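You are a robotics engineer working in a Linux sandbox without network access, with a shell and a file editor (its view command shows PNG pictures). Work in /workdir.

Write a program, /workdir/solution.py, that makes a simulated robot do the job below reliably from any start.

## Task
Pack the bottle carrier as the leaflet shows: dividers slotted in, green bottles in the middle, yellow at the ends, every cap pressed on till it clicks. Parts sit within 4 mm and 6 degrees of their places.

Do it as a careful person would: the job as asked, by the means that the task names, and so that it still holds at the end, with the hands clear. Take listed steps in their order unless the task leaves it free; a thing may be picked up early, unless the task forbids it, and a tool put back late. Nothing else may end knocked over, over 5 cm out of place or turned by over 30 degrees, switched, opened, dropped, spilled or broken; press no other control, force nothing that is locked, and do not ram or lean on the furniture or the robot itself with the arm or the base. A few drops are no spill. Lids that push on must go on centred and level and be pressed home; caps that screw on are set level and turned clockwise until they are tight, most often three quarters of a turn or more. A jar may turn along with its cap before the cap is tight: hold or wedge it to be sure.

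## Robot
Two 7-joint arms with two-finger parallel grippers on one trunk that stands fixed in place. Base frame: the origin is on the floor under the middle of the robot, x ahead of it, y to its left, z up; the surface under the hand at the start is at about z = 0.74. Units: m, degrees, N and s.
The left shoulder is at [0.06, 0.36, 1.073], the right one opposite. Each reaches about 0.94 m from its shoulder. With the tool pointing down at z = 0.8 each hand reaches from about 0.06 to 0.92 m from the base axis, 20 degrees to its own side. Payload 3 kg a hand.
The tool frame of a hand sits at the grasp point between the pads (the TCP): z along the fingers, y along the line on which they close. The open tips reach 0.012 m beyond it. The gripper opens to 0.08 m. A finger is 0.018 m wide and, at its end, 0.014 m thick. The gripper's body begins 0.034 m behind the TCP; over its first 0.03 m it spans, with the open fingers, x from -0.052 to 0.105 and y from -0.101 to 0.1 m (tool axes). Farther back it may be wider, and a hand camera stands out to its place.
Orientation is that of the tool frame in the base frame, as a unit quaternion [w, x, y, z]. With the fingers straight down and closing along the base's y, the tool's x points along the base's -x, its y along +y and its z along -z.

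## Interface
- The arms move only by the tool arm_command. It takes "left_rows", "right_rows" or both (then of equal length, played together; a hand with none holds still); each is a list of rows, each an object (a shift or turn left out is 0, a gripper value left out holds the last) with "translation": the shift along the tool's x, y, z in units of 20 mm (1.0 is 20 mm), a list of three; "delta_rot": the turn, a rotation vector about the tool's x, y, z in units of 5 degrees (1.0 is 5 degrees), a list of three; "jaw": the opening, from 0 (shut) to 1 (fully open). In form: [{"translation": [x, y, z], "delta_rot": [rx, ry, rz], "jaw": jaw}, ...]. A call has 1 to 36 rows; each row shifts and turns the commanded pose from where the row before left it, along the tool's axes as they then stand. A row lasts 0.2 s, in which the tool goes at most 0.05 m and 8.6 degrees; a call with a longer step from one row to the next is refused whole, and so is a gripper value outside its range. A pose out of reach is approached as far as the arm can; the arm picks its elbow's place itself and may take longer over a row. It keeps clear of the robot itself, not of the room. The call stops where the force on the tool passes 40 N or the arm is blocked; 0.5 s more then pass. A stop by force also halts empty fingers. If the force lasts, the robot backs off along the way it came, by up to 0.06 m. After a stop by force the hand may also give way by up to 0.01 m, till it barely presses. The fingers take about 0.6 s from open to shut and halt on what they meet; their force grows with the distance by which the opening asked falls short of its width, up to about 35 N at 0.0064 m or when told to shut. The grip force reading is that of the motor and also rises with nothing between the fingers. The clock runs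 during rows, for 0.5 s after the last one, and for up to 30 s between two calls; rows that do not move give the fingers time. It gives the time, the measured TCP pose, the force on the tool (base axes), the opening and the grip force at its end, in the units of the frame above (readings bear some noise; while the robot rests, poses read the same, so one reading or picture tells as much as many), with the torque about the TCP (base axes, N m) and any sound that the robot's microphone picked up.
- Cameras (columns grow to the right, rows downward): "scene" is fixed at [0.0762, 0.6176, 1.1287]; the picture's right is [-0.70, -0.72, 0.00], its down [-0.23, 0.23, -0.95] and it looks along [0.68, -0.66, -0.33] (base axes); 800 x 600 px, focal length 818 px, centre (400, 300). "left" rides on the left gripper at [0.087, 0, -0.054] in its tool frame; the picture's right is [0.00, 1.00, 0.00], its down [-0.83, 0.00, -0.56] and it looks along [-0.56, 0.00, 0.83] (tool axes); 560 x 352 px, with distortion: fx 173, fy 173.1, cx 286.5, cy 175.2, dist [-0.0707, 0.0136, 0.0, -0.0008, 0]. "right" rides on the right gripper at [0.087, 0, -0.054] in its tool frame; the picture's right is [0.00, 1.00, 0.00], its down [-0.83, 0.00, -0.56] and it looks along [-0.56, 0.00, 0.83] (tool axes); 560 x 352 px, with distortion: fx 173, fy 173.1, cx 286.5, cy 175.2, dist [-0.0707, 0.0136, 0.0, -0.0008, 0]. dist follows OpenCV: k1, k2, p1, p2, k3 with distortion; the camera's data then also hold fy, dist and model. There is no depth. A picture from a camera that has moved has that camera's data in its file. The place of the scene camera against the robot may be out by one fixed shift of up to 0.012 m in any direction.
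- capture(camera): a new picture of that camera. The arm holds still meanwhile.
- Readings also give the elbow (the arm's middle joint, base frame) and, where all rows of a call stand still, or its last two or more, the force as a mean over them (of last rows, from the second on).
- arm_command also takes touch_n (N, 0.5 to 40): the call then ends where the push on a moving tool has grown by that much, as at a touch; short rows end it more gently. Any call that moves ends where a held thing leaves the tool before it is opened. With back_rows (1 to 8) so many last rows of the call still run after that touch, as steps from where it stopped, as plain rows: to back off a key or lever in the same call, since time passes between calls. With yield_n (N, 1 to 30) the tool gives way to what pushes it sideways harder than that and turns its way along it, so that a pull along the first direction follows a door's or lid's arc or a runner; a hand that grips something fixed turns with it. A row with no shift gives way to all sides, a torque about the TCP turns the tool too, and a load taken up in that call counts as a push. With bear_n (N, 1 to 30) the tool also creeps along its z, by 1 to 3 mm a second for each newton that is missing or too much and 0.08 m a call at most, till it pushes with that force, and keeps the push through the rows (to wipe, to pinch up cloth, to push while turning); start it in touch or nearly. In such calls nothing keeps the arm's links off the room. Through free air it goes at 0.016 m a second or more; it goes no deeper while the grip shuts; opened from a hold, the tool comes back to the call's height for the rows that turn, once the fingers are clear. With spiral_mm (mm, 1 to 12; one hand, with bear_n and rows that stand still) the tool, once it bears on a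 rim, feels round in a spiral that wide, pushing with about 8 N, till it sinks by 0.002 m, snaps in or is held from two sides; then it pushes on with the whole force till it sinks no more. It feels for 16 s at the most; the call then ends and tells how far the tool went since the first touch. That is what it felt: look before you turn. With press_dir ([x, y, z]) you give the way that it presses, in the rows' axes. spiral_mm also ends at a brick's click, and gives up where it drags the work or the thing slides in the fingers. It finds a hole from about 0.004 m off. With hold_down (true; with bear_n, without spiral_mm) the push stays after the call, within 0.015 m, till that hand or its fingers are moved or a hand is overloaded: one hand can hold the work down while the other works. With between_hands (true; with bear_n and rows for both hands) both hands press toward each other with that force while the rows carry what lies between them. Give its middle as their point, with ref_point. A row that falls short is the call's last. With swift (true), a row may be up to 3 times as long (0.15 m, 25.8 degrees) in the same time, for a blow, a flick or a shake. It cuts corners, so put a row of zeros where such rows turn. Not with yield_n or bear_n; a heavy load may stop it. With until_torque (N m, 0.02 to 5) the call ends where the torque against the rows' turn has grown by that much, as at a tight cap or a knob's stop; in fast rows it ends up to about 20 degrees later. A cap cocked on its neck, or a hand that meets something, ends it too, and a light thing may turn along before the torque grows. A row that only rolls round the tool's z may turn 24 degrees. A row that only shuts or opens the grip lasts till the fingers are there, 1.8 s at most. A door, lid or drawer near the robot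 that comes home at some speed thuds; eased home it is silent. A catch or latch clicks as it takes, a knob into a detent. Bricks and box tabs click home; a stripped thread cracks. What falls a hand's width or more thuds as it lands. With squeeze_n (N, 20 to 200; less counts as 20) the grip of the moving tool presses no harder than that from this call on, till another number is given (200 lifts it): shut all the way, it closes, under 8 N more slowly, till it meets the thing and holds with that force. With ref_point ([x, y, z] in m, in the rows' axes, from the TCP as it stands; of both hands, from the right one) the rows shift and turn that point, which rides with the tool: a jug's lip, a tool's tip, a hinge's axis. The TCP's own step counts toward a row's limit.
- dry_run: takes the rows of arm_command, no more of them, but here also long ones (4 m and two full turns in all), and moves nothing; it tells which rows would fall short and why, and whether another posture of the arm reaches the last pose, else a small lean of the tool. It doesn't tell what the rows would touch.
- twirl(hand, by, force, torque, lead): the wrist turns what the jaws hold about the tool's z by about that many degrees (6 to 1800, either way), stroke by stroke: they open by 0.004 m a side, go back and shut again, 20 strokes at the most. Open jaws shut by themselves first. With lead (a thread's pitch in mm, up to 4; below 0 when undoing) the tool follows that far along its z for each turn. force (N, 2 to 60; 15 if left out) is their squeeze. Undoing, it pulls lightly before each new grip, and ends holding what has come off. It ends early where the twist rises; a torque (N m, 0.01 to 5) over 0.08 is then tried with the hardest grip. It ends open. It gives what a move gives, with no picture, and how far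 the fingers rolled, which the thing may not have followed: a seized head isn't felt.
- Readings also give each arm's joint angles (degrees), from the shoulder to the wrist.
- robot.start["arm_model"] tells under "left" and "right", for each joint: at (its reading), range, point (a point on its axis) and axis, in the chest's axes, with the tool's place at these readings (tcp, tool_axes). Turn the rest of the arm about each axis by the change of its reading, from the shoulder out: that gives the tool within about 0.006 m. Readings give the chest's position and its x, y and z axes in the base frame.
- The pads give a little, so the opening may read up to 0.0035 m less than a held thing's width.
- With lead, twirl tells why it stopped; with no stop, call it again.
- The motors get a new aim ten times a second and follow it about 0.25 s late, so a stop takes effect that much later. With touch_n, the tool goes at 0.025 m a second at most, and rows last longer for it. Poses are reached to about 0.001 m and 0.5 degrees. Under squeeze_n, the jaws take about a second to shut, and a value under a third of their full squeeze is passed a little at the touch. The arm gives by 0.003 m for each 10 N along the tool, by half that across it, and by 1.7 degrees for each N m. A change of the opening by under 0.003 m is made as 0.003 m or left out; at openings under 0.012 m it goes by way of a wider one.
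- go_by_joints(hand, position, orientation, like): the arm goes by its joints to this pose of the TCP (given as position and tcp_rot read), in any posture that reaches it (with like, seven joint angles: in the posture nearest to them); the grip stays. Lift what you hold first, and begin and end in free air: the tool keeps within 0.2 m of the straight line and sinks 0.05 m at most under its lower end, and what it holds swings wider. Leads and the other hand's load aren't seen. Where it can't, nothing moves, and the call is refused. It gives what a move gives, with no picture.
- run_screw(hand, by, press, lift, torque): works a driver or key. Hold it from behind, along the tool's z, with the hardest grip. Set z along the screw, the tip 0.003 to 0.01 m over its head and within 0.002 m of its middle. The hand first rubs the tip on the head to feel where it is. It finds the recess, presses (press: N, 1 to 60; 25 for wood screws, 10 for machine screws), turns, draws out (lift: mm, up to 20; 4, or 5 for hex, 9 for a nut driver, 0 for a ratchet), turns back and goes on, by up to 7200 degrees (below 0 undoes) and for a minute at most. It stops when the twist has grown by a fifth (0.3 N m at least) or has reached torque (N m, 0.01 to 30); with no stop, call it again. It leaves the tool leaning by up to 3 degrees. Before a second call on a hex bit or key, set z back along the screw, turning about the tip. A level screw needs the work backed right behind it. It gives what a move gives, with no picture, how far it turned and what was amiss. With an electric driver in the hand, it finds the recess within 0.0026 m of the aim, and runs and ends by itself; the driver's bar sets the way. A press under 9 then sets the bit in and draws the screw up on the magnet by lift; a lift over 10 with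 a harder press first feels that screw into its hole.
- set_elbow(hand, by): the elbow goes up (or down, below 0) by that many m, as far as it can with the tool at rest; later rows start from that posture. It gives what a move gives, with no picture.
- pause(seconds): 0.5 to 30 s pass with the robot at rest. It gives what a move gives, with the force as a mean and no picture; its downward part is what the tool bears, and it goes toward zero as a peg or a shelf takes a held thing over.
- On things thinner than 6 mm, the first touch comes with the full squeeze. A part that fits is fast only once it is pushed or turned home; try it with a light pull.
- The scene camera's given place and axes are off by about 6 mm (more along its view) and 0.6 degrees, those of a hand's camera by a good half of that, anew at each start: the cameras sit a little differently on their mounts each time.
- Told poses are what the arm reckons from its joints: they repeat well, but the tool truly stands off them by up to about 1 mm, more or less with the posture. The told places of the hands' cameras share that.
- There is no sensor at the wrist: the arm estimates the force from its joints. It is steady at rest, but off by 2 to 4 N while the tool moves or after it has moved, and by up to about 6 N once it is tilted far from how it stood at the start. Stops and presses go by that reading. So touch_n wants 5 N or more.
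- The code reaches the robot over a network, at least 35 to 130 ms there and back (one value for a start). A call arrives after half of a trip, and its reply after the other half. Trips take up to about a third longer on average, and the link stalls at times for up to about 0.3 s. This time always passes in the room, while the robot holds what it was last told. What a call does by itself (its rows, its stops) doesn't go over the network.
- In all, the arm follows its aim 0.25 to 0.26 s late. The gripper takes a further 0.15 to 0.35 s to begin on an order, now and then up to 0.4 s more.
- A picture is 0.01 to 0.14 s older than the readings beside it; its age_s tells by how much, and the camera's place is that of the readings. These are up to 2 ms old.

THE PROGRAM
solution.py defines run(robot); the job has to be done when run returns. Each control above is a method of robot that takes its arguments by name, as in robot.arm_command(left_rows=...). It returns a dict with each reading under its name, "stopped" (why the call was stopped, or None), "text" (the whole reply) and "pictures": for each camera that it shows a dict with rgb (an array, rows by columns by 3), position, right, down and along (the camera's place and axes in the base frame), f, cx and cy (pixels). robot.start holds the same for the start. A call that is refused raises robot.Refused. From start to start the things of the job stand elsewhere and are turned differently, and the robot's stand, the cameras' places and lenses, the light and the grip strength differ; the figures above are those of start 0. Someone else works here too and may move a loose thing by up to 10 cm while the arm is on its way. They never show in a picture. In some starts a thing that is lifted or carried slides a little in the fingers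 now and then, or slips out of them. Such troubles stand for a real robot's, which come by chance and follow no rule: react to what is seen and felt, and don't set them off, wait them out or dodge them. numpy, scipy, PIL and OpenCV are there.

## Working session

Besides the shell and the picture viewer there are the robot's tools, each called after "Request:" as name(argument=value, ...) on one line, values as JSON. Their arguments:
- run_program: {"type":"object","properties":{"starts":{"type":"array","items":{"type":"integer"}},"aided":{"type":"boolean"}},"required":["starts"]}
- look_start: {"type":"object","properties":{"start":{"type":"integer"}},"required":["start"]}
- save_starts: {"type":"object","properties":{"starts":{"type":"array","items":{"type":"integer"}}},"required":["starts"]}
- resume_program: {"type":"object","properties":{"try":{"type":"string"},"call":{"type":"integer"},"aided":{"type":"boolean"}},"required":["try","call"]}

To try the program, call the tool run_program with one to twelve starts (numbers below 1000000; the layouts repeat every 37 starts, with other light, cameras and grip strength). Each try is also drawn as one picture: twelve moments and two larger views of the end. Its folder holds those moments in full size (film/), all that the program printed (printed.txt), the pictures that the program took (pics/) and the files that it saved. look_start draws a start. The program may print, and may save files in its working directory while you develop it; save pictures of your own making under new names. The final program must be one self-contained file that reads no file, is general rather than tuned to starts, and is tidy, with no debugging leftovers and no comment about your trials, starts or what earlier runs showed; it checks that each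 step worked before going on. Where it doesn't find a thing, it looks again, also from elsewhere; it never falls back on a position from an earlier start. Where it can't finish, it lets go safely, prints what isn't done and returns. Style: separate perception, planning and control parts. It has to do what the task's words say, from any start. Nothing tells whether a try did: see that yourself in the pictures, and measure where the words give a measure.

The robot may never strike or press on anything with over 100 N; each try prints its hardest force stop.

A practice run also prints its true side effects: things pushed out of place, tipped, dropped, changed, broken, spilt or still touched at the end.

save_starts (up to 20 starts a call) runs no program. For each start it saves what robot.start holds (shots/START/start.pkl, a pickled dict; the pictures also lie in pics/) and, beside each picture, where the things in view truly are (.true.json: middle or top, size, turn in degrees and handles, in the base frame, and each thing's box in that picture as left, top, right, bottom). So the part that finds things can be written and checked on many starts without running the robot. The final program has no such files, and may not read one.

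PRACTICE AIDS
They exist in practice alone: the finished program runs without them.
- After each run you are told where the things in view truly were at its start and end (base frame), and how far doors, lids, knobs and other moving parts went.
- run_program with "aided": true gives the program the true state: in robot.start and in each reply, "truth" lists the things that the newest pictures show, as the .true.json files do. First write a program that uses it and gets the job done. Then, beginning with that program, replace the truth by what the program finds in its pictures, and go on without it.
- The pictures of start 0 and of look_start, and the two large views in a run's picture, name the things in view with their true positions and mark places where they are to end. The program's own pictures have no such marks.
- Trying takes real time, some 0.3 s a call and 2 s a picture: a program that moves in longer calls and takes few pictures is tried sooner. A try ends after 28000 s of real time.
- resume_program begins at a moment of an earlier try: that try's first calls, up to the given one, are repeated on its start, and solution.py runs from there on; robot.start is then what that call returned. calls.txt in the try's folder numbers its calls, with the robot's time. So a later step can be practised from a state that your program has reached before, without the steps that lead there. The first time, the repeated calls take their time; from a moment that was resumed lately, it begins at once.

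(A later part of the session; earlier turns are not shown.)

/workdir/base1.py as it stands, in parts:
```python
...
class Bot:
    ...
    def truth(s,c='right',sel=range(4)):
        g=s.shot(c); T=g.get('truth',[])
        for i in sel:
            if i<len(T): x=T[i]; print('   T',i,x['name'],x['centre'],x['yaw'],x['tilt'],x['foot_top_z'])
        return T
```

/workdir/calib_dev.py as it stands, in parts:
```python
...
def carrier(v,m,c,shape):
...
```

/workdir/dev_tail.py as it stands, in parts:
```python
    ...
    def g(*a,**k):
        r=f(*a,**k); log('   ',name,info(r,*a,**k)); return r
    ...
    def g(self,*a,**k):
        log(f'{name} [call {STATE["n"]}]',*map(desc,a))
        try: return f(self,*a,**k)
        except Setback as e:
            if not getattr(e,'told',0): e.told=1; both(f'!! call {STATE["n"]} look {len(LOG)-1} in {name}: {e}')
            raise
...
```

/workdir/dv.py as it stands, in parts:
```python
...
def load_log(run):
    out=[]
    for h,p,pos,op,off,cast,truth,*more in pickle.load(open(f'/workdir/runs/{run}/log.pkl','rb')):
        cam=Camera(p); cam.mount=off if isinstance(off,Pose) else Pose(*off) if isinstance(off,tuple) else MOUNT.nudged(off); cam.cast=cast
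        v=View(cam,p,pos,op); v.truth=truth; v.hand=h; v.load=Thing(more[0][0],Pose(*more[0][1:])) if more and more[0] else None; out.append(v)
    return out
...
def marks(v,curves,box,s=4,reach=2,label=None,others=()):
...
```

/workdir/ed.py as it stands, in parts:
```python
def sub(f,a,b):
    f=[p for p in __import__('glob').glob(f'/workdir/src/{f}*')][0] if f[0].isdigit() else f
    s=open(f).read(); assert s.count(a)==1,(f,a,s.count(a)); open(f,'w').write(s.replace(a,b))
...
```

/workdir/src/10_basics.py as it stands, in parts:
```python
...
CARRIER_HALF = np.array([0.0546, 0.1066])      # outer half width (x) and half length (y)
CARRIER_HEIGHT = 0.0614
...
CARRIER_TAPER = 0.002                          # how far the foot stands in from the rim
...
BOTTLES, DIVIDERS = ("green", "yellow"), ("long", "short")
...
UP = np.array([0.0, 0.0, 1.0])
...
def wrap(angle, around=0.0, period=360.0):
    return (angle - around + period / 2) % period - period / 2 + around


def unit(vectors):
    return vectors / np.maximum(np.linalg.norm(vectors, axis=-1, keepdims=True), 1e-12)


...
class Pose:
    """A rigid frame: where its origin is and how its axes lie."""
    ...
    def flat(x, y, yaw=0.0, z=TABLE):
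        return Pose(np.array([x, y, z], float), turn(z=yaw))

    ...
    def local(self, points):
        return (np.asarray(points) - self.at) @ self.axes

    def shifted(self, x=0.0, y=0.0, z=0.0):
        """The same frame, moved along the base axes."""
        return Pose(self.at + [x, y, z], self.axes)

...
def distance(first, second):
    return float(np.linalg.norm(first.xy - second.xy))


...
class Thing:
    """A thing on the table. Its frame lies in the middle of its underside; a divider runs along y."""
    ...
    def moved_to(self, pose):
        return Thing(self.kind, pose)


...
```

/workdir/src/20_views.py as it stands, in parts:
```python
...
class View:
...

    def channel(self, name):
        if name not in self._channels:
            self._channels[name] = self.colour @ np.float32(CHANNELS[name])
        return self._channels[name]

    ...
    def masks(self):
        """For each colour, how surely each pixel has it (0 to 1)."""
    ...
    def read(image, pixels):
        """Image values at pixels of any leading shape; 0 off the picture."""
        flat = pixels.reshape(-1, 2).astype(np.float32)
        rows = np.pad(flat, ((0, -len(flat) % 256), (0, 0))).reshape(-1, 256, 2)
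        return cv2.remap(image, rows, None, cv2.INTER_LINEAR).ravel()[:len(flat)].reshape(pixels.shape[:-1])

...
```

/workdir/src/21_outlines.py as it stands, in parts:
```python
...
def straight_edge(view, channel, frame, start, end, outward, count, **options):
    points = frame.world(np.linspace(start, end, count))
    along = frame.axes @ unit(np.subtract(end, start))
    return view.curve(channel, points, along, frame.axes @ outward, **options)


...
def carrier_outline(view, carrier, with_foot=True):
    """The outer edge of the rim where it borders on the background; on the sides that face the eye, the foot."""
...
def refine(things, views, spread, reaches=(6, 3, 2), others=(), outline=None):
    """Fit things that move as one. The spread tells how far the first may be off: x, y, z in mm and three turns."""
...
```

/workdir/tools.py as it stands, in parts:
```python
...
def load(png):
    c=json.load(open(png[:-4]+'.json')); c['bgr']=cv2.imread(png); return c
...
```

```bash
cd /workdir && cat src/50_job.py; cat dev_tail.py; cat dv.py; cat ed.py
```

```text
# ======================================================================================
# The job
# ======================================================================================

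MOST_SETBACKS = 25
LEAST_SLIP = {**dict.fromkeys(("cap", *DIVIDERS), 0.0), **dict.fromkeys(BOTTLES, 0.0025)}
HOVER = 0.042          # of the TCP over a cap or a neck when its place is measured
REST = (0.42, 0.42, 1.15)
# Viewpoints of the left hand (x, y, z, yaw); those of the right hand are their mirror images.
VIEWPOINTS = ((0.68, 0.03, 1.02, 0), (0.74, 0.20, 1.03, 0), (0.70, 0.40, 1.03, 0), (0.42, 0.33, 1.05, 0))
MORE_VIEWPOINTS = ((0.52, 0.10, 1.00, 0), (0.72, 0.14, 0.98, -90), (0.76, 0.32, 0.98, -70), (0.56, 0.36, 0.98, 40))


class Job:
    def __init__(self, robot):
        self.robot = robot
        self.arms = {arm.side: arm for arm in (Arm(robot, "left"), Arm(robot, "right"))}
        self.scene = Scene()
        self.homes = {}
        self.calibrated = self.surveyed = self.inspected = False
        self.rack_pulled = self.rack_returned = self.carrier_returned = False

    # ---- Looking

    def rest(self, arm):
        goal = Pose.hand(np.multiply(REST, (1, arm.side, 1)), 0)
        if np.linalg.norm(arm.aim.at - goal.at) > 0.02:
            arm.travel(goal)

    def use(self, side):
        """The arm of this side, with the other one out of its way."""
        self.rest(self.arms[-side])
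        return self.arms[side]

    def look_from(self, side, pose):
        arm = self.use(side)
        arm.travel(within_reach(side, pose))
        return arm.look()

    def look_round(self, viewpoints):
        return [self.look_from(side, Pose.hand((x, side * y, z), side * yaw))
                for side in (1, -1) for x, y, z, yaw in viewpoints]

    def calibrate(self):
        carrier = self.scene.carrier
        views = [arm.look() for arm in self.arms.values()]
        if search_carrier(views)[1] < 0.2:
            views += self.look_round(VIEWPOINTS[:2])
        carrier.pose = search_carrier(views)[0]
        for side, arm in self.arms.items():
            views = [self.look_from(side, Pose.hand(carrier.pose.at + offset, yaw))
                     for offset, yaw in (((0.06, 0, 0.23), 0), ((0, -0.02 * side, 0.22), -90 * side))]
            carrier.pose = search_carrier(views)[0]
            carrier.pose, fit = calibrate_hand_camera(arm.camera, views, carrier)
            if fit.support < 0.8:
                arm.camera.mount = MOUNT
                raise Setback("the carrier was not seen clearly")
        self.calibrated = True

    def survey(self):
        views = self.look_round(VIEWPOINTS)
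        missing = read_scene(self.scene, views)
        if missing:
            missing = read_scene(self.scene, views + self.look_round(MORE_VIEWPOINTS))
        if missing:
            raise Setback("not found: " + ", ".join(NAMES[kind] for kind in missing))
        self.homes = self.homes or {"carrier": self.scene.carrier.pose, "rack": self.scene.rack.pose}
        self.surveyed = True

    def look_from_aside(self, arm):
        """What the other hand sees of this hand's load and of the carrier."""
        other = self.arms[-arm.side]
        other.travel(side_viewpoint(other.side, arm.held), FULL_OPENING)
        return other.look()

    def follow_carrier(self, arm, view):
        """Correct the carrier's pose; if this view does not bear it out, look from further away."""
        scene, back = self.scene, arm.aim
        before = scene.carrier.pose
        if track_carrier(scene, [view], [arm.held] if arm.load else []):
            return
        views = [self.look_from(arm.side, Pose.hand(before.at + offset, 0).at_height(1.08))
                 for offset in ((0.08, 0, 0), (0.04, 0.14 * arm.side, 0))]
        if not find_carrier(scene, views) or distance(before, scene.carrier.pose) > 0.008:
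            raise Setback("the carrier is not where it was")
        arm.travel(back)

    def check_load(self, arm, view):
        """Correct how the load lies in the hand if it has slid."""
        held = arm.held
        if held.kind in DIVIDERS:
            pose = measure_from_aside(self.scene, self.look_from_aside(arm), held, arm.pose)
        else:
            pose = measure_held(view, held, arm.pose)
        if pose and np.linalg.norm(pose.at - held.pose.at) > LEAST_SLIP[held.kind]:
            arm.load.pose = arm.pose.inverse() * pose

    # ---- Taking and sliding

    def reach_for(self, pick, thing):
        """Bring the fingers round a thing, checking from close by where it really is, and shut them."""
        scene, arm = self.scene, self.use(pick.side)
        grip = thing.pose.inverse() * pick.tool
        views = []
        if thing.kind in DIVIDERS:
            views.append(self.look_from(arm.side, Pose.hand(thing.pose.at, wrap(thing.pose.yaw, 0, 180))
                                        .at_height(CLEAR_HEIGHT + 0.02)))
        arm.travel(pick.tool.at_height(carry_height(pick.tool)), PICK_OPENING[thing.kind])
        views.append(arm.look())
        found = track_carrier(scene, views) if thing is scene.carrier else locate(scene, thing, views)
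        if found and thing.kind == "cap":
            arm.lower((thing.pose * grip).at_height(TABLE + CAP_HEIGHT + HOVER))
            found = locate(scene, thing, [arm.look()])
        if not found:
            raise Setback(f"the {NAMES[thing.kind]} is not where it was")
        arm.lower(thing.pose * grip)
        arm.grip(thing.kind)
        return arm

    def take(self, pick, thing):
        arm = self.reach_for(pick, thing)
        arm.load = as_gripped(arm.pose, thing)
        self.scene.remove(thing)
        arm.rise()
        return arm

    def clear_away(self, things, reserved=()):
        """Move one of these things to a free spot."""
        scene = self.scene
        plan = plan_clearing(scene, things)
        if plan is None:
            raise Setback("what is in the way cannot be gripped")
        self.park(self.take(*plan), [*reserved, Thing("carrier", self.homes["carrier"])])

    def park(self, arm, reserved):
        put = plan_parking(self.scene, arm.side, arm.load, arm.pose.xy, reserved)
        if put.tool is None:
            raise Setback("there is no free spot on the table")
        arm.travel(put.tool.shifted(z=0.015))
        arm.push(put.tool, GENTLE)
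        thing = Thing(arm.load.kind, Pose.flat(*arm.held.pose.xy, arm.held.pose.yaw))
        self.scene.loose.append(thing)
        arm.release(thing.kind)
        if not locate(self.scene, thing, [arm.look()]):
            raise Setback(f"the {NAMES[thing.kind]} does not stand where it was put")

    def slide(self, slide, body):
        """Carry out a slide of the carrier or the rack; False if something had to be cleared away first."""
        scene = self.scene
        if slide.blockers:
            self.clear_away(slide.blockers, [body.moved_to(body.pose.shifted(*slide.shift))])
            return False
        if slide.handle is None:
            return True
        arm = self.reach_for(slide.pick, slide.handle)
        start = arm.pose.at
        arm.try_move(arm.aim.shifted(*slide.shift), step=SLOW_STEP, touch_n=2 * GENTLE)
        moved = body.pose.shifted(*((arm.pose.at - start) * [1, 1, 0]))
        arm.release(slide.handle.kind)
        if body is scene.carrier:
            body.pose = moved
            self.follow_carrier(arm, arm.look())
        else:
            scene.move_rack(moved)
        return True

    # ---- Putting parts in

    def plan_put(self, arm, seat):
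        put = put_option(arm.side, arm.load, self.scene.seated(seat).pose, seat_obstacles(self.scene, seat))
        if put.tool is None:
            self.park(arm, [])
            raise Setback(f"the {arm.name} hand cannot get to the place of the {NAMES[seat.kind]}")
        return put.tool

    def look_at_seat(self, arm, goal):
        arm.travel(goal)
        view = arm.look()
        self.follow_carrier(arm, view)
        self.check_load(arm, view)
        return view

    def insert(self, arm, seat):
        """Lower a divider into its slots or a bottle into its cell."""
        depth = CARRIER_HEIGHT - CARRIER_FLOOR
        tool = self.plan_put(arm, seat)
        for offset in ((0, 0), (0, 0), (0.0015, 0), (-0.0015, 0), (0, 0.002), (0, -0.002)):
            self.look_at_seat(arm, tool.shifted(z=depth + 0.05) if seat.kind in DIVIDERS
                              else tool.at_height(carry_height(tool, arm.load)))
            tool = tool_for(self.scene.seated(seat).pose * Pose.flat(*offset, 0, 0), arm.load, tool)
            if not arm.try_move(tool.at_height(arm.aim.at[2]), tool.shifted(z=depth + 0.01), touch_n=GENTLE):
                continue
            arm.settle(tool.shifted(z=depth + 0.004), 0.0004 if seat.kind in DIVIDERS else 0.001)
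            left = arm.push(tool, GENTLE)
            if 0.003 < left < 0.02:
                left = arm.push(tool, 2 * GENTLE)
            if left < 0.006:
                seat.filled = True
                return arm.release(seat.kind)
        raise Setback(f"the {NAMES[seat.kind]} does not go in")

    def put_cap_on(self, arm, seat):
        scene = self.scene
        tool = self.plan_put(arm, seat)
        bottle = Thing("green", (scene.carrier.pose * seat.place).at_height(TABLE + CARRIER_FLOOR))
        for offset in ((0, 0), (0.0012, 0), (-0.0012, 0), (0, 0.0012), (0, -0.0012), (0.0024, 0), (-0.0024, 0)):
            view = self.look_at_seat(arm, tool.at_height(TABLE + CARRIER_FLOOR + BOTTLE_HEIGHT + HOVER))
            mouth = locate_neck(view, bottle, [arm.held])
            if mouth is None:
                raise Setback("the neck of a bottle is not seen")
            tool = tool_for(Pose(mouth), arm.load, tool) * Pose.flat(*offset, 0, 0)
            arm.settle(tool.shifted(z=0.003))
            home = tool.shifted(z=-CAP_OVERLAP)
            if arm.push(home, GENTLE) < CAP_OVERLAP / 2:
                clicked = arm.heard_click
                arm.push(home, FIRM, 0.03)
                clicked |= arm.heard_click
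                seat.filled = True
                arm.release("cap")
                if not clicked:
                    print("no click")
                return
        raise Setback("the cap does not go on")

    def deliver(self, arm, seat):
        (self.put_cap_on if seat.kind == "cap" else self.insert)(arm, seat)

    def transfer(self, things, seats):
        plan = plan_transfer(self.scene, things, seats)
        if plan is None:
            return self.clear_away(things)
        pick, thing, seat = plan
        if pick.blockers:
            return self.clear_away(pick.blockers, [thing])
        self.deliver(self.take(pick, thing), seat)

    # ---- The order of the work

    def divider_step(self, seat):
        scene = self.scene
        if not self.rack_pulled:
            pull = plan_rack_pull(scene)
            if pull.shift is None:
                raise Setback("the dividers are out of reach")
            making_way = plan_work_spot(scene, pull.shift)
            if making_way.handle:
                return self.slide(making_way, scene.carrier)
            self.rack_pulled = self.slide(pull, scene.rack)
            return
        if len(scene.racked) == 1 and not self.rack_returned:
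            self.rack_returned = self.slide(plan_rack_return(scene, self.homes["rack"]), scene.rack)
            return
        self.transfer([divider for divider in scene.racked if divider.kind == seat.kind][-1:], [seat])

    def step(self):
        """Do the next thing that is due; False when nothing is left."""
        scene = self.scene
        seat = next((seat for seat in scene.seats if not seat.filled), None)
        holder = next((arm for arm in self.arms.values() if arm.load), None)
        if not self.calibrated:
            self.calibrate()
        elif holder:
            if seat.kind == holder.load.kind:
                self.deliver(holder, seat)
            else:
                self.park(holder, [])
        elif not self.surveyed:
            self.survey()
        elif seat is None:
            return False
        elif seat.kind in DIVIDERS:
            self.divider_step(seat)
        elif not self.carrier_returned:
            self.carrier_returned = self.slide(plan_packing_spot(scene, self.homes["carrier"]), scene.carrier)
        else:
            self.transfer([thing for thing in scene.loose if thing.kind == seat.kind], scene.open_seats(seat.kind))
        return True

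    def work(self):
        for _ in range(MOST_SETBACKS):
            try:
                while self.step():
                    pass
                break
            except Setback as setback:
                print(f"Looking again: {setback}.")
                self.surveyed = False
        for arm in self.arms.values():
            self.rest(arm)


def run(robot):
    Job(robot).work()


# ---------------- dev only
import pickle, traceback
np.set_printoptions(precision=1,suppress=True,linewidth=200)
LOG=[]; STATE={'truth':None,'prev':None,'n':0}
LF=open('log.txt','w')
def log(*a): print(*a,file=LF,flush=True)
def both(*a): print(*a); log(*a)
def tpose(x): return np.array(x['centre'])
def _look(self):
    g=self.robot.capture(camera=self.name); T=g.get('truth'); STATE['n']+=1
    p=g['pictures'][self.name]
    LOG.append((self.name,p,self.reading('position'),self.opening,(self.camera.mount.at,self.camera.mount.axes),self.camera.cast,T,
                (self.load.kind,self.load.pose.at,self.load.pose.axes) if self.load else None))
    line=f'  look {len(LOG)-1} call {STATE["n"]} {self.name} {self.pose.at*1e3} yaw {self.pose.yaw:.0f}'
    if T:
        held=None
        if self.load:
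            h=self.held; held=min(range(len(T)),key=lambda i:np.linalg.norm(tpose(T[i])-h.middle)); x=T[held]
            if np.linalg.norm(tpose(x)-h.middle)<0.03: line+=f' held[{held}] true-believed {(tpose(x)-h.middle)@self.pose.axes*1e3} tilt {x["tilt"]} ({h.pose.tilt:.1f})'
            else: held=None
        P=STATE['truth']
        if P and len(P)==len(T):
            for i,(a,b) in enumerate(zip(P,T)):
                d=np.linalg.norm(tpose(a)-tpose(b))
                if i!=held and a['name']==b['name'] and d>0.0035: line+=f'\n      moved [{i}] {b["name"]} {tpose(a)*1e3}->{tpose(b)*1e3} tilt {b["tilt"]} yaw {b["yaw"]}'
        STATE['truth']=T
    log(line)
    return self.view_of(p)
Arm.look=_look
_send0=Arm._send
def _send(self,rows,**o):
    STATE['n']+=1
    try: return _send0(self,rows,**o)
    finally:
        r=self.reply
        ex=[l for l in r['text'].split('\n') if not any(l.startswith(k) for k in ('t:','left_','right_','chest','left joint','right joint','truth'))]
        if r['stopped'] or r.get('heard') or 'out of reach' in r['text']:
            log(f'    call {STATE["n"]} t={r["t"]} {self.name} {o} at {self.pose.at*1e3} F {np.array(self.reading("ft_force"))} w {self.opening} {str(ex).split('; the commanded')[0].replace('the force on the tool changed by as much as was asked','touch')[:200]} {r.get('heard') or ''}')
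Arm._send=_send
_grip=Arm.grip
def _g(self,kind):
    try: return _grip(self,kind)
    finally: log(f'    grip {kind} w {self.opening} at {self.pose.at*1e3} F {self.reading("gripper_force")}')
Arm.grip=_g
def near_truth(th):
    T=STATE['truth']
    if not T: return ''
    x=min(T,key=lambda x:np.linalg.norm(tpose(x)-th.middle)); d=tpose(x)-th.middle
    return f'true-est {d*1e3} dyaw {wrap(x["yaw"]+90-th.pose.yaw,0,180):.1f}' if np.linalg.norm(d)<0.03 else ''
_refine=refine
def refine(*a,**k):
    r=_refine(*a,**k); STATE['fit']=r[1]; return r
def fitinfo(): f=STATE['fit']; return f'sup {f.support:.2f} n {f.count} weak {f.weakest:.2f} v {f.values}'
def trace(name,info):
    f=globals()[name]
    def g(*a,**k):
        r=f(*a,**k); log('   ',name,info(r,*a,**k)); return r
    globals()[name]=g
trace('locate',lambda r,s,t,v:f'{t.kind} {r} {fitinfo()} {near_truth(t)}')
trace('carrier_in',lambda r,s,*a,**k:f'{fitinfo()} '+(f'{r.xy*1e3} {r.yaw:.1f}' if r else 'None'))
trace('locate_neck',lambda r,v,b,f:f'{fitinfo()} '+(near_truth(b.moved_to(Pose(r-UP*BOTTLE_HEIGHT))) if r is not None else 'None'))
def moved(h,r,t): return f'change(tool) {(r.at-h.pose.at)@t.axes*1e3} turn {turn_between(h.pose.axes,r.axes)} '+near_truth(h.moved_to(r)) if r is not None else 'None'
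trace('measure_held',lambda r,v,h,t,*o:f'{h.kind} {fitinfo()} '+moved(h,r,t))
trace('measure_from_aside',lambda r,s,v,h,t:moved(h,r,t))
trace('read_scene',lambda r,s,v:f'missing {r} carrier {s.carrier.pose.xy*1e3} rack {s.rack.pose.xy*1e3} {s.rack.pose.yaw:.1f} '+' '.join(f'{t.kind[0]}{t.pose.xy*1e3}' for t in s.loose))
trace('calibrate_hand_camera',lambda r,*a:f'{r[1].support:.2f} {r[1].values}')
def desc(x):
    if isinstance(x,Thing): return f'{x.kind}{x.pose.xy*1e3}'
    if isinstance(x,Arm): return x.name
    if isinstance(x,Seat): return f'seat:{x.kind}{x.place.xy*1e3}'
    if isinstance(x,Option): return f'opt({x.cost:.1f},{x.side},yaw {x.tool.yaw:.0f},lean {180-x.tool.tilt:.0f})'
    if isinstance(x,Slide): return f'slide({x.cost:.1f},{None if x.shift is None else x.shift*1e3},{[desc(b) for b in x.blockers]})'
    if isinstance(x,(list,frozenset,tuple)): return str([desc(b) for b in x])
    return str(x)
def step_trace(name):
    f=getattr(Job,name)
    def g(self,*a,**k):
        log(f'{name} [call {STATE["n"]}]',*map(desc,a))
        try: return f(self,*a,**k)
        except Setback as e:
            if not getattr(e,'told',0): e.told=1; both(f'!! call {STATE["n"]} look {len(LOG)-1} in {name}: {e}')
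            raise
    setattr(Job,name,g)
for n in ('calibrate','survey','take','clear_away','park','slide','insert','put_cap_on'): step_trace(n)
_push=Arm.push
def _p(self,goal,force,*a):
    r=_push(self,goal,force,*a); log(f'    push {force} left {r*1e3:.1f} side {(self.pose.at-goal.at)[:2]*1e3}'); return r
Arm.push=_p
MOST_SETBACKS=5
def run(robot):
    try: Job(robot).work()
    except Exception: both(traceback.format_exc())
    finally:
        both('calls',STATE['n'],'looks',len(LOG)); pickle.dump(LOG,open('log.pkl','wb'))
import glob,pickle,time,sys
exec(''.join(open(f).read() for f in sorted(glob.glob('/workdir/src/*.py'))))
from tools import sheet
np.set_printoptions(precision=2,suppress=True,linewidth=200)
def load_log(run):
    out=[]
    for h,p,pos,op,off,cast,truth,*more in pickle.load(open(f'/workdir/runs/{run}/log.pkl','rb')):
        cam=Camera(p); cam.mount=off if isinstance(off,Pose) else Pose(*off) if isinstance(off,tuple) else MOUNT.nudged(off); cam.cast=cast
        v=View(cam,p,pos,op); v.truth=truth; v.hand=h; v.load=Thing(more[0][0],Pose(*more[0][1:])) if more and more[0] else None; out.append(v)
    return out
def bgr(v): return v.picture['rgb'][...,::-1].copy()
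def zoom(v,box=(180,130,400,310),s=3,curves=(),label=None):
    x0,y0,x1,y1=box
    im=cv2.resize(bgr(v)[y0:y1,x0:x1],None,fx=s,fy=s,interpolation=cv2.INTER_CUBIC)
    for c in curves:
        if c.view is not v: continue
        for p,u in zip(c.pixels,c.usable):
            q=(p-[x0,y0]+0.5)*s-0.5
            cv2.circle(im,(int(q[0]*8),int(q[1]*8)),8,(255,0,255) if u else (255,255,0),-1,cv2.LINE_AA,3)
    if label is not None: cv2.putText(im,str(label),(4,16),0,0.55,(255,0,0),2)
    return im
def start_views(k):
    S=pickle.load(open(f'/workdir/shots/{k}/start.pkl','rb'))
    V=[View(Camera(S['pictures'][h]),S['pictures'][h],S[h+'_position'],0.08) for h in ('left','right')]
    import json
    T={}
    for c in ('scene','left','right'):
        for x in json.load(open(f'/workdir/shots/{k}/pics/000_{c}.true.json'))['things']: T[tuple(x['centre'])]=x
    return V,list(T.values())
SURV=(37,39,40,42,44,48,50,52,53)
def survey_views(k):
    V=load_log(f'013_start{k}')
    cams={v.hand:v.camera for v in V}
    for v in V: v.camera=cams[v.hand]
    T=V[-1].truth
    return V,T
def marks(v,curves,box,s=4,reach=2,label=None,others=()):
    x0,y0,x1,y1=box
    im=cv2.resize(bgr(v)[y0:y1,x0:x1],None,fx=s,fy=s,interpolation=cv2.INTER_CUBIC)
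    for c in curves:
        c=c._replace(usable=c.usable&~v.hidden(c.points,others))
        e,f=find_edges(c,reach)
        for p,u,q,g in zip(c.pixels,c.usable,e,f):
            if not u: continue
            d=lambda p,col,r: cv2.circle(im,tuple(int(a*8) for a in ((p-[x0,y0]+0.5)*s-0.5)),r,col,-1,cv2.LINE_AA,3)
            ok=g and np.linalg.norm(p-q)<0.8
            d(p,(255,255,0) if ok else (255,0,255),12)
            if g and not ok: d(q,(255,0,0),10)
    if label is not None: cv2.putText(im,str(label),(4,16),0,0.55,(255,0,0),2)
    return im
def around(v,p,w,h):
    x,y=v.project(p); x=int(np.clip(x-w/2,0,560-w)); y=int(np.clip(y-h/2,0,352-h)); return (x,y,x+w,y+h)
def sub(f,a,b):
    f=[p for p in __import__('glob').glob(f'/workdir/src/{f}*')][0] if f[0].isdigit() else f
    s=open(f).read(); assert s.count(a)==1,(f,a,s.count(a)); open(f,'w').write(s.replace(a,b))
def between(f,a,b,new):
    """replace from the start of a up to (not including) b"""
    f=[p for p in __import__('glob').glob(f'/workdir/src/{f}*')][0] if f[0].isdigit() else f
    s=open(f).read(); assert s.count(a)==1,(f,a,s.count(a)); i=s.index(a); j=s.index(b,i+1) if b else len(s)
    open(f,'w').write(s[:i]+new+s[j:])
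```

```bash
cd /workdir && ls runs | tr '\n' ' ' && cat tools.py && sed -n 1,60p runs/020_start8/log.txt | cut -c1-220
```

```text
002_start1 003_start0 004_start0 005_start0 006_start0 007_start0 008_start1 008_start2 008_start5 008_start6 009_start1 010_start1 011_start1 012_start1 013_start37 013_start39 013_start40 013_start42 013_start44 013_start48 013_start50 013_start52 013_start53 013_start55 014_start0 014_start2 014_start3 014_start5 015_start2 016_start0 016_start11 016_start2 016_start3 016_start5 016_start7 017_start3 018_start3 019_start0 019_start3 019_start5 019_start7 020_start1 020_start10 020_start11 020_start12 020_start13 020_start14 020_start15 020_start2 020_start4 020_start6 020_start8 020_start9 import cv2, numpy as np, pickle, json, glob
def crop(src, box, scale, out):
    im=cv2.imread(src); x0,y0,x1,y1=box
    cv2.imwrite(out, cv2.resize(im[y0:y1,x0:x1],None,fx=scale,fy=scale,interpolation=cv2.INTER_CUBIC))
def sheet(files,out,cols,scale=1):
    ims=[cv2.imread(f) if isinstance(f,str) else f for f in files]
    ims=[cv2.resize(i,None,fx=scale,fy=scale,interpolation=cv2.INTER_AREA if scale<1 else cv2.INTER_CUBIC) for i in ims]
    h=max(i.shape[0] for i in ims); w=max(i.shape[1] for i in ims)
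    rows=(len(ims)+cols-1)//cols
    S=np.zeros((rows*h,cols*w,3),np.uint8)
    for k,i in enumerate(ims):
        S[k//cols*h:k//cols*h+i.shape[0],k%cols*w:k%cols*w+i.shape[1]]=i
    cv2.imwrite(out,S)
def project(c,P):
    P=np.asarray(P,float); d=P-np.array(c['position'])
    z=d@np.array(c['along']); x=d@np.array(c['right'])/z; y=d@np.array(c['down'])/z
    if 'dist' in c:
        k1,k2,p1,p2,k3=c['dist']; r2=x*x+y*y; s=1+k1*r2+k2*r2*r2+k3*r2**3
        x,y=x*s+2*p1*x*y+p2*(r2+2*x*x), y*s+p1*(r2+2*y*y)+2*p2*x*y
    return np.stack([c['f']*x+c['cx'],c.get('fy',c['f'])*y+c['cy']],-1)
def load(png):
    c=json.load(open(png[:-4]+'.json')); c['bgr']=cv2.imread(png); return c
def ortho(c,o,eu,ev,w,h,res,grid=0.01):
    u,v=np.meshgrid(np.arange(int(w/res))*res,np.arange(int(h/res))*res)
    P=np.array(o)+u[...,None]*np.array(eu)+v[...,None]*np.array(ev)
    uv=project(c,P).astype(np.float32)
    im=cv2.remap(c['bgr'],uv[...,0],uv[...,1],cv2.INTER_CUBIC)
    if grid:
        ov=im.copy()
        for k in range(int(w/grid)+1): cv2.line(ov,(round(k*grid/res),0),(round(k*grid/res),im.shape[0]),(255,255,0) if k%5==0 else (255,255,255))
        for k in range(int(h/grid)+1): cv2.line(ov,(0,round(k*grid/res)),(im.shape[1],round(k*grid/res)),(255,255,0) if k%5==0 else (255,255,255))
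        im=cv2.addWeighted(im,.75,ov,.25,0)
    return im
calibrate [call 0]
  look 0 call 1 left [ 598.4  289.4 1096.4] yaw 0
  look 1 call 2 right [ 560.9 -203.3 1062.3] yaw -0
  look 2 call 5 left [704.9  -1.7 970.5] yaw -0
  look 3 call 7 left [645.3 -20.3 960.4] yaw -90
    calibrate_hand_camera 1.00 [-1.3  0.7  1.8  0.1  0.3  0.4  0.4 -1.9 -0.9  2.5]
  look 4 call 10 right [702.6  -0.4 968.7] yaw 0
  look 5 call 12 right [642.6  20.2 959.6] yaw 90
    calibrate_hand_camera 1.00 [ 4.4 -3.4  6.7  0.4  0.3  0.4 -2.8  1.7 -0.7 -1.8]
survey [call 12]
  look 6 call 15 left [ 679.2   29.8 1018.6] yaw 0
  look 7 call 17 left [ 740.8  200.4 1029.7] yaw -0
  look 8 call 19 left [ 700.3  400.1 1029.4] yaw -0
  look 9 call 21 left [ 420.5  329.7 1049.6] yaw -0
  look 10 call 24 right [ 679.5  -30.3 1019.3] yaw 0
  look 11 call 26 right [ 740.2 -200.5 1029. ] yaw 0
  look 12 call 28 right [ 699.1 -400.7 1029.7] yaw 0
  look 13 call 30 right [ 419.3 -329.1 1050.2] yaw 0
    carrier_in sup 0.89 n 216 weak 0.00 v [-0.2  0.1  0.1] [641.9   0.7] 0.3
    read_scene missing [] carrier [641.9   0.7] rack [804.4 -59.2] 13.7 g[ 647.  -314.6] g[755.7 106.9] g[ 764.7 -202.1] g[749.3 336.7] y[783.3 189.4] y[ 812.5 -311.1] y[ 666.6 -175.5] y[614.6 316.3] c[382.  320.9] c[525
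slide [call 30] slide(0.6,[-20.  80.   0.],[]) carrier[641.9   0.7]
  look 14 call 33 left [589.6  26.7 923.3] yaw -90
    carrier_in sup 1.00 n 54 weak 1.00 v [0.5 0.3 0.1] [642.4   1. ] 0.5
    grip carrier w 0.0039 at [589.4  26.7 794.1] F 38.7
  look 15 call 39 left [569.6 107.6 925.2] yaw -90
    carrier_in sup 1.00 n 55 weak 1.00 v [-0.3 -0.3  0.2] [622.3  81.1] 0.7
slide [call 39] slide(1.4,[-68.  -16.5  -0. ],[]) rack[804.4 -59.2]
  look 16 call 42 right [755.4 -71.8 924.5] yaw 13
  look 17 call 44 right [750.6 -52.  924.4] yaw -77
    locate short True sup 1.00 n 12 weak 1.00 v [0.2 0. ] true-est [-0.5  0.3  0. ] dyaw -1.0
    grip short w 0.003 at [749.6 -53.7 795.2] F 39.3
take [call 49] opt(0.6,-1,yaw 104,lean 0) long[786.  -64.4]
  look 18 call 51 right [786.1 -64.4 924.2] yaw 14
      moved [0] long divider [853. -49. 773.]->[785. -64. 773.] tilt 0 yaw -76.0
      moved [1] short divider [753. -72. 773.]->[686. -88. 773.] tilt 0 yaw -76.0
      moved [2] short divider [786. -65. 773.]->[719. -80. 773.] tilt 0 yaw -76.0
      moved [3] short divider [819. -57. 773.]->[752. -72. 773.] tilt 0 yaw -76.0
  look 19 call 53 right [785.9 -64.3 924.7] yaw 104
    locate long True sup 1.00 n 12 weak 1.00 v [0.2 0.1] true-est [-1.  -0.4  0. ] dyaw -0.1
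    grip long w 0.003 at [785.9 -63.2 795.3] F 39.0
insert [call 56] right seat:long[0. 0.]
  look 20 call 59 right [622.   81.5 901.2] yaw 91 held[0] true-believed [ 0.1  0.2 -0.1] tilt 0 (0.3)
    carrier_in sup 1.00 n 70 weak 1.00 v [-0.6 -0.  -0.2] [621.7  81.1] 0.5
  look 21 call 61 left [449.4 132.1 963.8] yaw -16
    carrier_in sup 1.00 n 63 weak 1.00 v [ 1.2 -0.4  0.5] [622.9  80.7] 1.0
    measure_held long sup 0.09 n 3 weak 0.00 v [ 0.   5.9  5.5 -5.6] change(tool) [-1.1  0.2 -0.5] turn [0.4 0.  0. ] true-est [-1.2 -1.  -0.4] dyaw -1.2
    measure_from_aside change(tool) [-1.1  0.2 -0.5] turn [0.4 0.  0. ] true-est [ 0.  -1.4 -0.4] dyaw -0.6
    call 64 t=134.9 right {'touch_n': 7.0} at [621.7  80.8 794.2] F [0.6 1.7 1.2] w 0.003 ["stopped in row 18 (right hand): touch 
    push 7.0 left 0.4 side [-0.1  0.8]
take [call 66] opt(0.4,-1,yaw 104,lean 0) short[752.9 -72.4]
  look 22 call 69 right [753.2 -72.2 924.2] yaw 14
      moved [0] long divider [622.  81. 879.]->[622.  80. 772.] tilt 1 yaw -90.0
  look 23 call 71 right [748.9 -55.3 924.3] yaw 104
    locate short True sup 1.00 n 12 weak 1.00 v [ 0.1 -0.1] true-est [-0.2 -0.4  0. ] dyaw -0.3
    grip short w 0.0025 at [749.8 -53.4 795.6] F 39.2
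insert [call 74] right seat:short[0. 0.]
  look 24 call 77 right [640.2  81.9 901.9] yaw 0 held[3] true-believed [0.4 0.5 0.3] tilt 1 (0.2)
    carrier_in sup 1.00 n 50 weak 1.00 v [-0.2 -0.4  0.2] [621.5  80.7] 0.7
  look 25 call 79 left [569.3 254.  964.5] yaw -73
    carrier_in sup 1.00 n 45 weak 1.00 v [ 2.2 -1.3  0.4] [623.7  79.4] 1.2
```

```bash
cd /workdir && cat > t20.py <<'EOF'
from dv import *
V=load_log('020_start8')
for x in V[47].truth: print(x)
V2=load_log('020_start15')
ims=[]
for v in (V[47],V2[60],V[30],V[70]):
    L=v.truth[0]; c=Thing('carrier',Pose.flat(*L['centre'][:2],wrap(L['yaw']+90,0,180)))
    ims.append(marks(v,carrier_outline(v,c),(130,60,430,310),s=2,reach=3))
cv2.imwrite('tmp/a.png',np.vstack([np.hstack(ims[:2]),np.hstack(ims[2:])]))
EOF
python3 t20.py
```

```text
{'name': 'long divider', 'centre': [0.661, 0.019, 0.772], 'size': [0.204, 0.003, 0.056], 'yaw': -89.0, 'tilt': 0, 'foot_top_z': [0.744, 0.8]}
{'name': 'short divider', 'centre': [0.662, -0.033, 0.772], 'size': [0.1, 0.003, 0.056], 'yaw': -179.0, 'tilt': 0, 'foot_top_z': [0.744, 0.8]}
{'name': 'short divider', 'centre': [0.66, 0.071, 0.772], 'size': [0.1, 0.003, 0.056], 'yaw': 1.0, 'tilt': 0, 'foot_top_z': [0.744, 0.8]}
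{'name': 'short divider', 'centre': [0.661, 0.02, 0.772], 'size': [0.1, 0.003, 0.056], 'yaw': -179.0, 'tilt': 0, 'foot_top_z': [0.744, 0.8]}
{'name': 'refill bottle', 'centre': [0.634, 0.045, 0.813], 'size': [0.046, 0.046, 0.139], 'yaw': -46.0, 'tilt': 0, 'foot_top_z': [0.744, 0.883]}
{'name': 'refill bottle', 'centre': [0.783, 0.188, 0.809], 'size': [0.046, 0.046, 0.139], 'yaw': -40.0, 'tilt': 0, 'foot_top_z': [0.74, 0.879]}
{'name': 'refill bottle', 'centre': [0.685, 0.098, 0.974], 'size': [0.046, 0.046, 0.139], 'yaw': -21.0, 'tilt': 0, 'foot_top_z': [0.905, 1.044]}
{'name': 'refill bottle', 'centre': [0.686, 0.047, 0.813], 'size': [0.046, 0.046, 0.139], 'yaw': -14.0, 'tilt': 0, 'foot_top_z': [0.744, 0.883]}
{'name': 'refill bottle', 'centre': [0.666, -0.176, 0.809], 'size': [0.046, 0.046, 0.139], 'yaw': 75.0, 'tilt': 0, 'foot_top_z': [0.74, 0.879]}
{'name': 'refill bottle', 'centre': [0.635, -0.008, 0.813], 'size': [0.046, 0.046, 0.139], 'yaw': 5.0, 'tilt': 0, 'foot_top_z': [0.744, 0.883]}
{'name': 'refill bottle', 'centre': [0.687, -0.007, 0.813], 'size': [0.046, 0.046, 0.139], 'yaw': -159.0, 'tilt': 0, 'foot_top_z': [0.744, 0.883]}
{'name': 'refill bottle', 'centre': [0.812, -0.312, 0.809], 'size': [0.046, 0.046, 0.139], 'yaw': -125.0, 'tilt': 0, 'foot_top_z': [0.74, 0.879]}
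{'name': 'bottle cap', 'centre': [0.539, 0.004, 0.751], 'size': [0.029, 0.029, 0.022], 'yaw': -170.0, 'tilt': 0, 'foot_top_z': [0.74, 0.762]}
{'name': 'bottle cap', 'centre': [0.526, 0.129, 0.751], 'size': [0.029, 0.029, 0.022], 'yaw': 23.0, 'tilt': 0, 'foot_top_z': [0.74, 0.762]}
{'name': 'bottle cap', 'centre': [0.561, 0.239, 0.751], 'size': [0.029, 0.029, 0.022], 'yaw': -118.0, 'tilt': 0, 'foot_top_z': [0.74, 0.762]}
{'name': 'bottle cap', 'centre': [0.382, 0.321, 0.751], 'size': [0.029, 0.029, 0.022], 'yaw': -167.0, 'tilt': 0, 'foot_top_z': [0.74, 0.762]}
```

View /workdir/tmp/a.png

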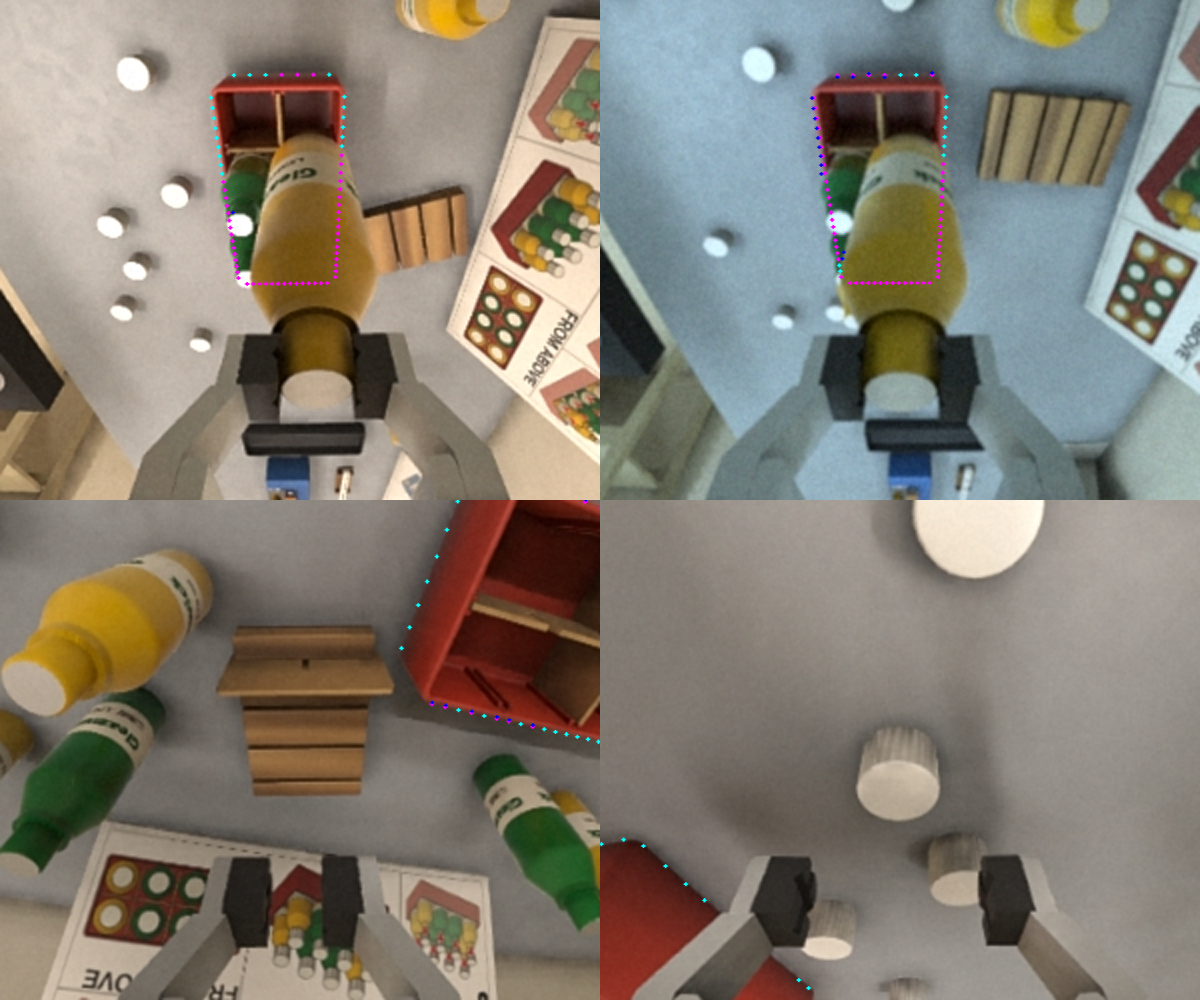

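```bash
cd /workdir && cat > t21.py <<'EOF'
from dv import *
import sys
def make(variant):
    def carrier_outline(view, carrier, with_foot=True):
        pose = carrier.pose
        eye = pose.local(view.eye.at)
        curves = []
        for axis, side in product((0, 1), (-1, 1)):
            outward, along = side * np.eye(3)[axis], np.eye(3)[1 - axis]
            sight = unit(np.array([CARRIER_HALF[axis] - side * eye[axis], eye[2] - CARRIER_HEIGHT]))
            rim = (outward * (CARRIER_HALF[axis] - 0.001 * (1 - sight[1])) + UP * (CARRIER_HEIGHT - 0.001 * (1 - abs(sight[0]))))
            foot = outward * (CARRIER_HALF[axis] - CARRIER_TAPER)
            reach = along * (CARRIER_HALF[1 - axis] - 0.009)
            edge = partial(straight_edge, view, "red", pose, outward=outward)
            curves += [edge(rim - reach, rim + reach, count=24 - 10 * axis, usable=sight[0] > -0.01)]
            if variant in 'ac':
                curves += [edge(foot - reach, foot + reach, count=12 - 5 * axis, usable=with_foot and sight[0] < (-0.15 if variant=='a' else -0.45))]
            if variant in 'bc':
                lip = outward * (CARRIER_HALF[axis] - 0.0003) + UP * (CARRIER_HEIGHT - 0.0007)
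                curves += [edge(lip - reach, lip + reach, count=12 - 5 * axis, usable=sight[0] <= -0.01 and (variant=='b' or sight[0]>=-0.45))]
        return curves
    return carrier_outline
rng=np.random.default_rng(0)
cases=[]
for run in ['019_start0','019_start3','019_start5','019_start7']+[f'020_start{k}' for k in (1,4,6,8,10,11,13,14,15)]:
    for i,v in enumerate(load_log(run)):
        T=v.truth
        if not T or not v.load or v.load.kind not in (*BOTTLES,'cap') or abs(T[0]['centre'][2]-0.772)>0.0005: continue
        c=Thing('carrier',Pose.flat(*np.mean([T[k]['centre'][:2] for k in range(4)],axis=0),wrap(T[0]['yaw']+90,0,180)))
        if distance(v.tool,c.pose)>0.11: continue
        others=[Thing('green',Pose(np.array(x['centre'])-UP*0.0695)) for x in T[4:12]]+[v.load.moved_to(v.tool*v.load.pose)]
        cases.append((run,i,v,c,others,rng.normal(0,1.2,2)))
print(len(cases))
for variant in 'abc':
    for reaches in ((7,4,2.5),(4,3,2.5)):
        R={}
        for run,i,v,c,others,n in cases:
            p,f=refine([c.moved_to(c.pose.shifted(*(n*1e-3)))],[v],(5,5,0,0,0,2),reaches,others,make(variant))
            ok=f.support>0.6 and f.count>=12 and f.weakest>0.3
            R.setdefault(v.load.kind=='cap',[]).append((*((p.xy-c.pose.xy)*1e3),ok,f.support))
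        for k,r in R.items():
            r=np.array(r); g=r[:,2]>0; e=np.hypot(r[:,0],r[:,1])
            print(variant,reaches,'cap' if k else 'bottle',len(r),'ok',g.sum(),'rms',np.sqrt((r[g,:2]**2).mean(0)),'p90',np.percentile(e[g],90).round(2),'>3:',(e[g]>3).sum(),'max',e[g].max().round(1),'sup',r[:,3].mean().round(2))
EOF
time python3 t21.py
```

```text
248
a (7, 4, 2.5) bottle 128 ok 114 rms [0.92 2.64] p90 6.44 >3: 16 max 8.5 sup 0.94
a (7, 4, 2.5) cap 120 ok 120 rms [0.76 0.95] p90 1.51 >3: 3 max 4.6 sup 0.94
a (4, 3, 2.5) bottle 128 ok 115 rms [0.92 1.53] p90 1.75 >3: 5 max 7.5 sup 0.93
a (4, 3, 2.5) cap 120 ok 120 rms [0.64 0.86] p90 1.49 >3: 1 max 4.6 sup 0.95
b (7, 4, 2.5) bottle 128 ok 100 rms [1.73 2.84] p90 6.37 >3: 26 max 10.2 sup 0.88
b (7, 4, 2.5) cap 120 ok 94 rms [4.77 3.45] p90 8.66 >3: 56 max 10.5 sup 0.77
b (4, 3, 2.5) bottle 128 ok 96 rms [1.54 2.25] p90 4.6 >3: 22 max 7.9 sup 0.87
b (4, 3, 2.5) cap 120 ok 59 rms [2.88 1.77] p90 6.28 >3: 18 max 8.8 sup 0.68
c (7, 4, 2.5) bottle 128 ok 100 rms [1.73 2.84] p90 6.37 >3: 26 max 10.2 sup 0.88
c (7, 4, 2.5) cap 120 ok 94 rms [4.77 3.45] p90 8.66 >3: 56 max 10.5 sup 0.77
c (4, 3, 2.5) bottle 128 ok 96 rms [1.54 2.25] p90 4.6 >3: 22 max 7.9 sup 0.87
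c (4, 3, 2.5) cap 120 ok 59 rms [2.88 1.77] p90 6.28 >3: 18 max 8.8 sup 0.68
real	1m2.727s
user	1m0.887s
sys	0m1.368s
```

```bash
cd /workdir && python3 - <<'EOF'
s=open('t21.py').read()
s=s.replace('''            if variant in 'ac':
                curves += [edge(foot - reach, foot + reach, count=12 - 5 * axis, usable=with_foot and sight[0] < (-0.15 if variant=='a' else -0.45))]
            if variant in 'bc':''','''            curves += [straight_edge(view,variant,pose,foot - reach, foot + reach, outward, count=12 - 5 * axis, usable=with_foot and sight[0] < -0.15)]
            if 0:''')
s=s.replace("for variant in 'abc':","""for c in cases:
    v=c[2]; r=v.channel('red'); top=v.colour.max(axis=2)
    v._channels['n1']=r/np.maximum(top,0.2); v._channels['n2']=r/np.maximum(top,0.5); v._channels['clip']=np.minimum(r,0.2)*2; v._channels['mask']=v.masks['red'].astype(np.float32)
for variant in ('n1','n2','clip','mask'):""")
open('t21.py','w').write(s)
EOF
time python3 t21.py
```

```text
248
n1 (7, 4, 2.5) bottle 128 ok 116 rms [0.92 1.02] p90 2.04 >3: 4 max 3.3 sup 0.94
n1 (7, 4, 2.5) cap 120 ok 120 rms [0.91 1.11] p90 2.17 >3: 1 max 4.6 sup 0.93
n1 (4, 3, 2.5) bottle 128 ok 116 rms [0.92 1.01] p90 1.99 >3: 4 max 3.3 sup 0.94
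n1 (4, 3, 2.5) cap 120 ok 120 rms [0.9  1.09] p90 2.15 >3: 1 max 4.6 sup 0.93
n2 (7, 4, 2.5) bottle 128 ok 116 rms [0.93 1.04] p90 2.01 >3: 6 max 3.5 sup 0.94
n2 (7, 4, 2.5) cap 120 ok 120 rms [0.88 1.06] p90 2.02 >3: 1 max 4.6 sup 0.94
n2 (4, 3, 2.5) bottle 128 ok 116 rms [0.93 1.03] p90 2.0 >3: 5 max 3.5 sup 0.94
n2 (4, 3, 2.5) cap 120 ok 120 rms [0.88 1.04] p90 1.94 >3: 1 max 4.6 sup 0.93
clip (7, 4, 2.5) bottle 128 ok 114 rms [0.99 1.06] p90 2.27 >3: 3 max 3.6 sup 0.94
clip (7, 4, 2.5) cap 120 ok 120 rms [1.72 1.34] p90 3.2 >3: 22 max 4.6 sup 0.94
clip (4, 3, 2.5) bottle 128 ok 114 rms [0.99 1.06] p90 2.27 >3: 3 max 3.6 sup 0.94
clip (4, 3, 2.5) cap 120 ok 120 rms [1.72 1.34] p90 3.2 >3: 22 max 4.6 sup 0.94
mask (7, 4, 2.5) bottle 128 ok 116 rms [0.91 0.67] p90 1.71 >3: 0 max 2.3 sup 0.94
mask (7, 4, 2.5) cap 120 ok 120 rms [0.58 0.79] p90 1.39 >3: 1 max 4.6 sup 0.96
mask (4, 3, 2.5) bottle 128 ok 116 rms [0.91 0.67] p90 1.71 >3: 0 max 2.3 sup 0.94
mask (4, 3, 2.5) cap 120 ok 120 rms [0.59 0.79] p90 1.39 >3: 1 max 4.6 sup 0.96
real	1m21.174s
user	1m17.556s
sys	0m2.773s
```

```bash
cd /workdir && python3 - <<'EOF'
from ed import *
sub('20','''    def channel(self, name):
        if name not in self._channels:''','''    def channel(self, name):
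        if name == "red in shade":
            return self.masks["red"]
        if name not in self._channels:''')
sub('21','''        edge = partial(straight_edge, view, "red", pose, outward=outward)
        curves += [edge(rim - reach, rim + reach, count=24 - 10 * axis, usable=sight[0] > -0.01),
                   edge(foot - reach, foot + reach, count=12 - 5 * axis, usable=with_foot and sight[0] < -0.15)]''','''        curves += [straight_edge(view, "red", pose, rim - reach, rim + reach, outward, 24 - 10 * axis,
                                 usable=sight[0] > -0.01),
                   straight_edge(view, "red in shade", pose, foot - reach, foot + reach, outward, 12 - 5 * axis,
                                 usable=with_foot and sight[0] < -0.15)]''')
s=open('t21.py').read()
s=s[:s.index("for c in cases:\n    v=c[2]")]+'''
for run,i,v,c,others,n in cases:
    p,f=refine([c.moved_to(c.pose.shifted(*(n*1e-3)))],[v],(5,5,0,0,0,2),(7,4,2.5),others)
    ok=f.support>0.6 and f.count>=12 and f.weakest>0.3
    e=(p.xy-c.pose.xy)*1e3
    if not ok or np.hypot(*e)>2: print(run,i,v.hand,v.load.kind,round(v.tool.yaw),(v.tool.xy-c.pose.xy)*1e3,'err',e,ok,f'{f.support:.2f} {f.count} {f.weakest:.2f}')
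'''
open('t22.py','w').write(s)
EOF
time python3 t22.py; python3 -c "
from dv import *
v=load_log('020_start8')[3]; print(v.masks['red'].dtype, v.colour.dtype)"
```

```text
248
019_start0 60 right yellow 75 [ 24.2 -78.7] err [-2.16 -0.81] True 0.74 28 0.57
019_start0 64 right yellow 45 [-27.1 -76.9] err [-1.98  0.56] False 1.00 10 1.00
019_start0 68 left yellow -45 [-27.5  77.4] err [ 0.13 -1.49] False 1.00 2 1.00
019_start3 55 right yellow 44 [-30.15 -77.65] err [0.61 0.16] False 0.67 2 1.00
019_start5 61 left yellow -45 [-28.1  77.9] err [ 0.33 -1.39] False 0.67 2 1.00
019_start7 71 left cap -135 [-27.05  76.6 ] err [ 0.48 -1.97] True 1.00 32 1.00
020_start1 54 left yellow -75 [-26.6   78.45] err [-2.03 -0.05] True 1.00 39 1.00
020_start1 59 right yellow 44 [-29.15 -78.55] err [-0.54  0.51] False 1.00 2 1.00
020_start4 59 left yellow -44 [-27.9  77.8] err [ 1.17 -0.91] False 1.00 8 1.00
020_start6 51 left yellow -61 [-26.55  79.9 ] err [0.7  3.06] False 1.00 8 1.00
020_start8 55 left yellow -44 [-27.7   76.85] err [0.45 0.51] False 1.00 7 1.00
020_start8 72 right cap 46 [ 22.5  -77.95] err [-0.44 -4.55] True 1.00 26 1.00
020_start10 63 right yellow 61 [-24.  -76.1] err [ 1.53 -1.8 ] False 0.89 8 0.89
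020_start11 64 left yellow -45 [-25.2  -77.75] err [0.51 0.35] False 0.89 8 0.80
020_start15 66 left yellow -45 [-26.    71.15] err [ 1.12 -3.21] False 0.67 2 1.00
020_start15 67 left yellow 0 [47.5  17.25] err [-0.19 -0.38] False 0.79 37 0.22
float32 float32
real	0m18.419s
user	0m16.378s
sys	0m1.974s
```

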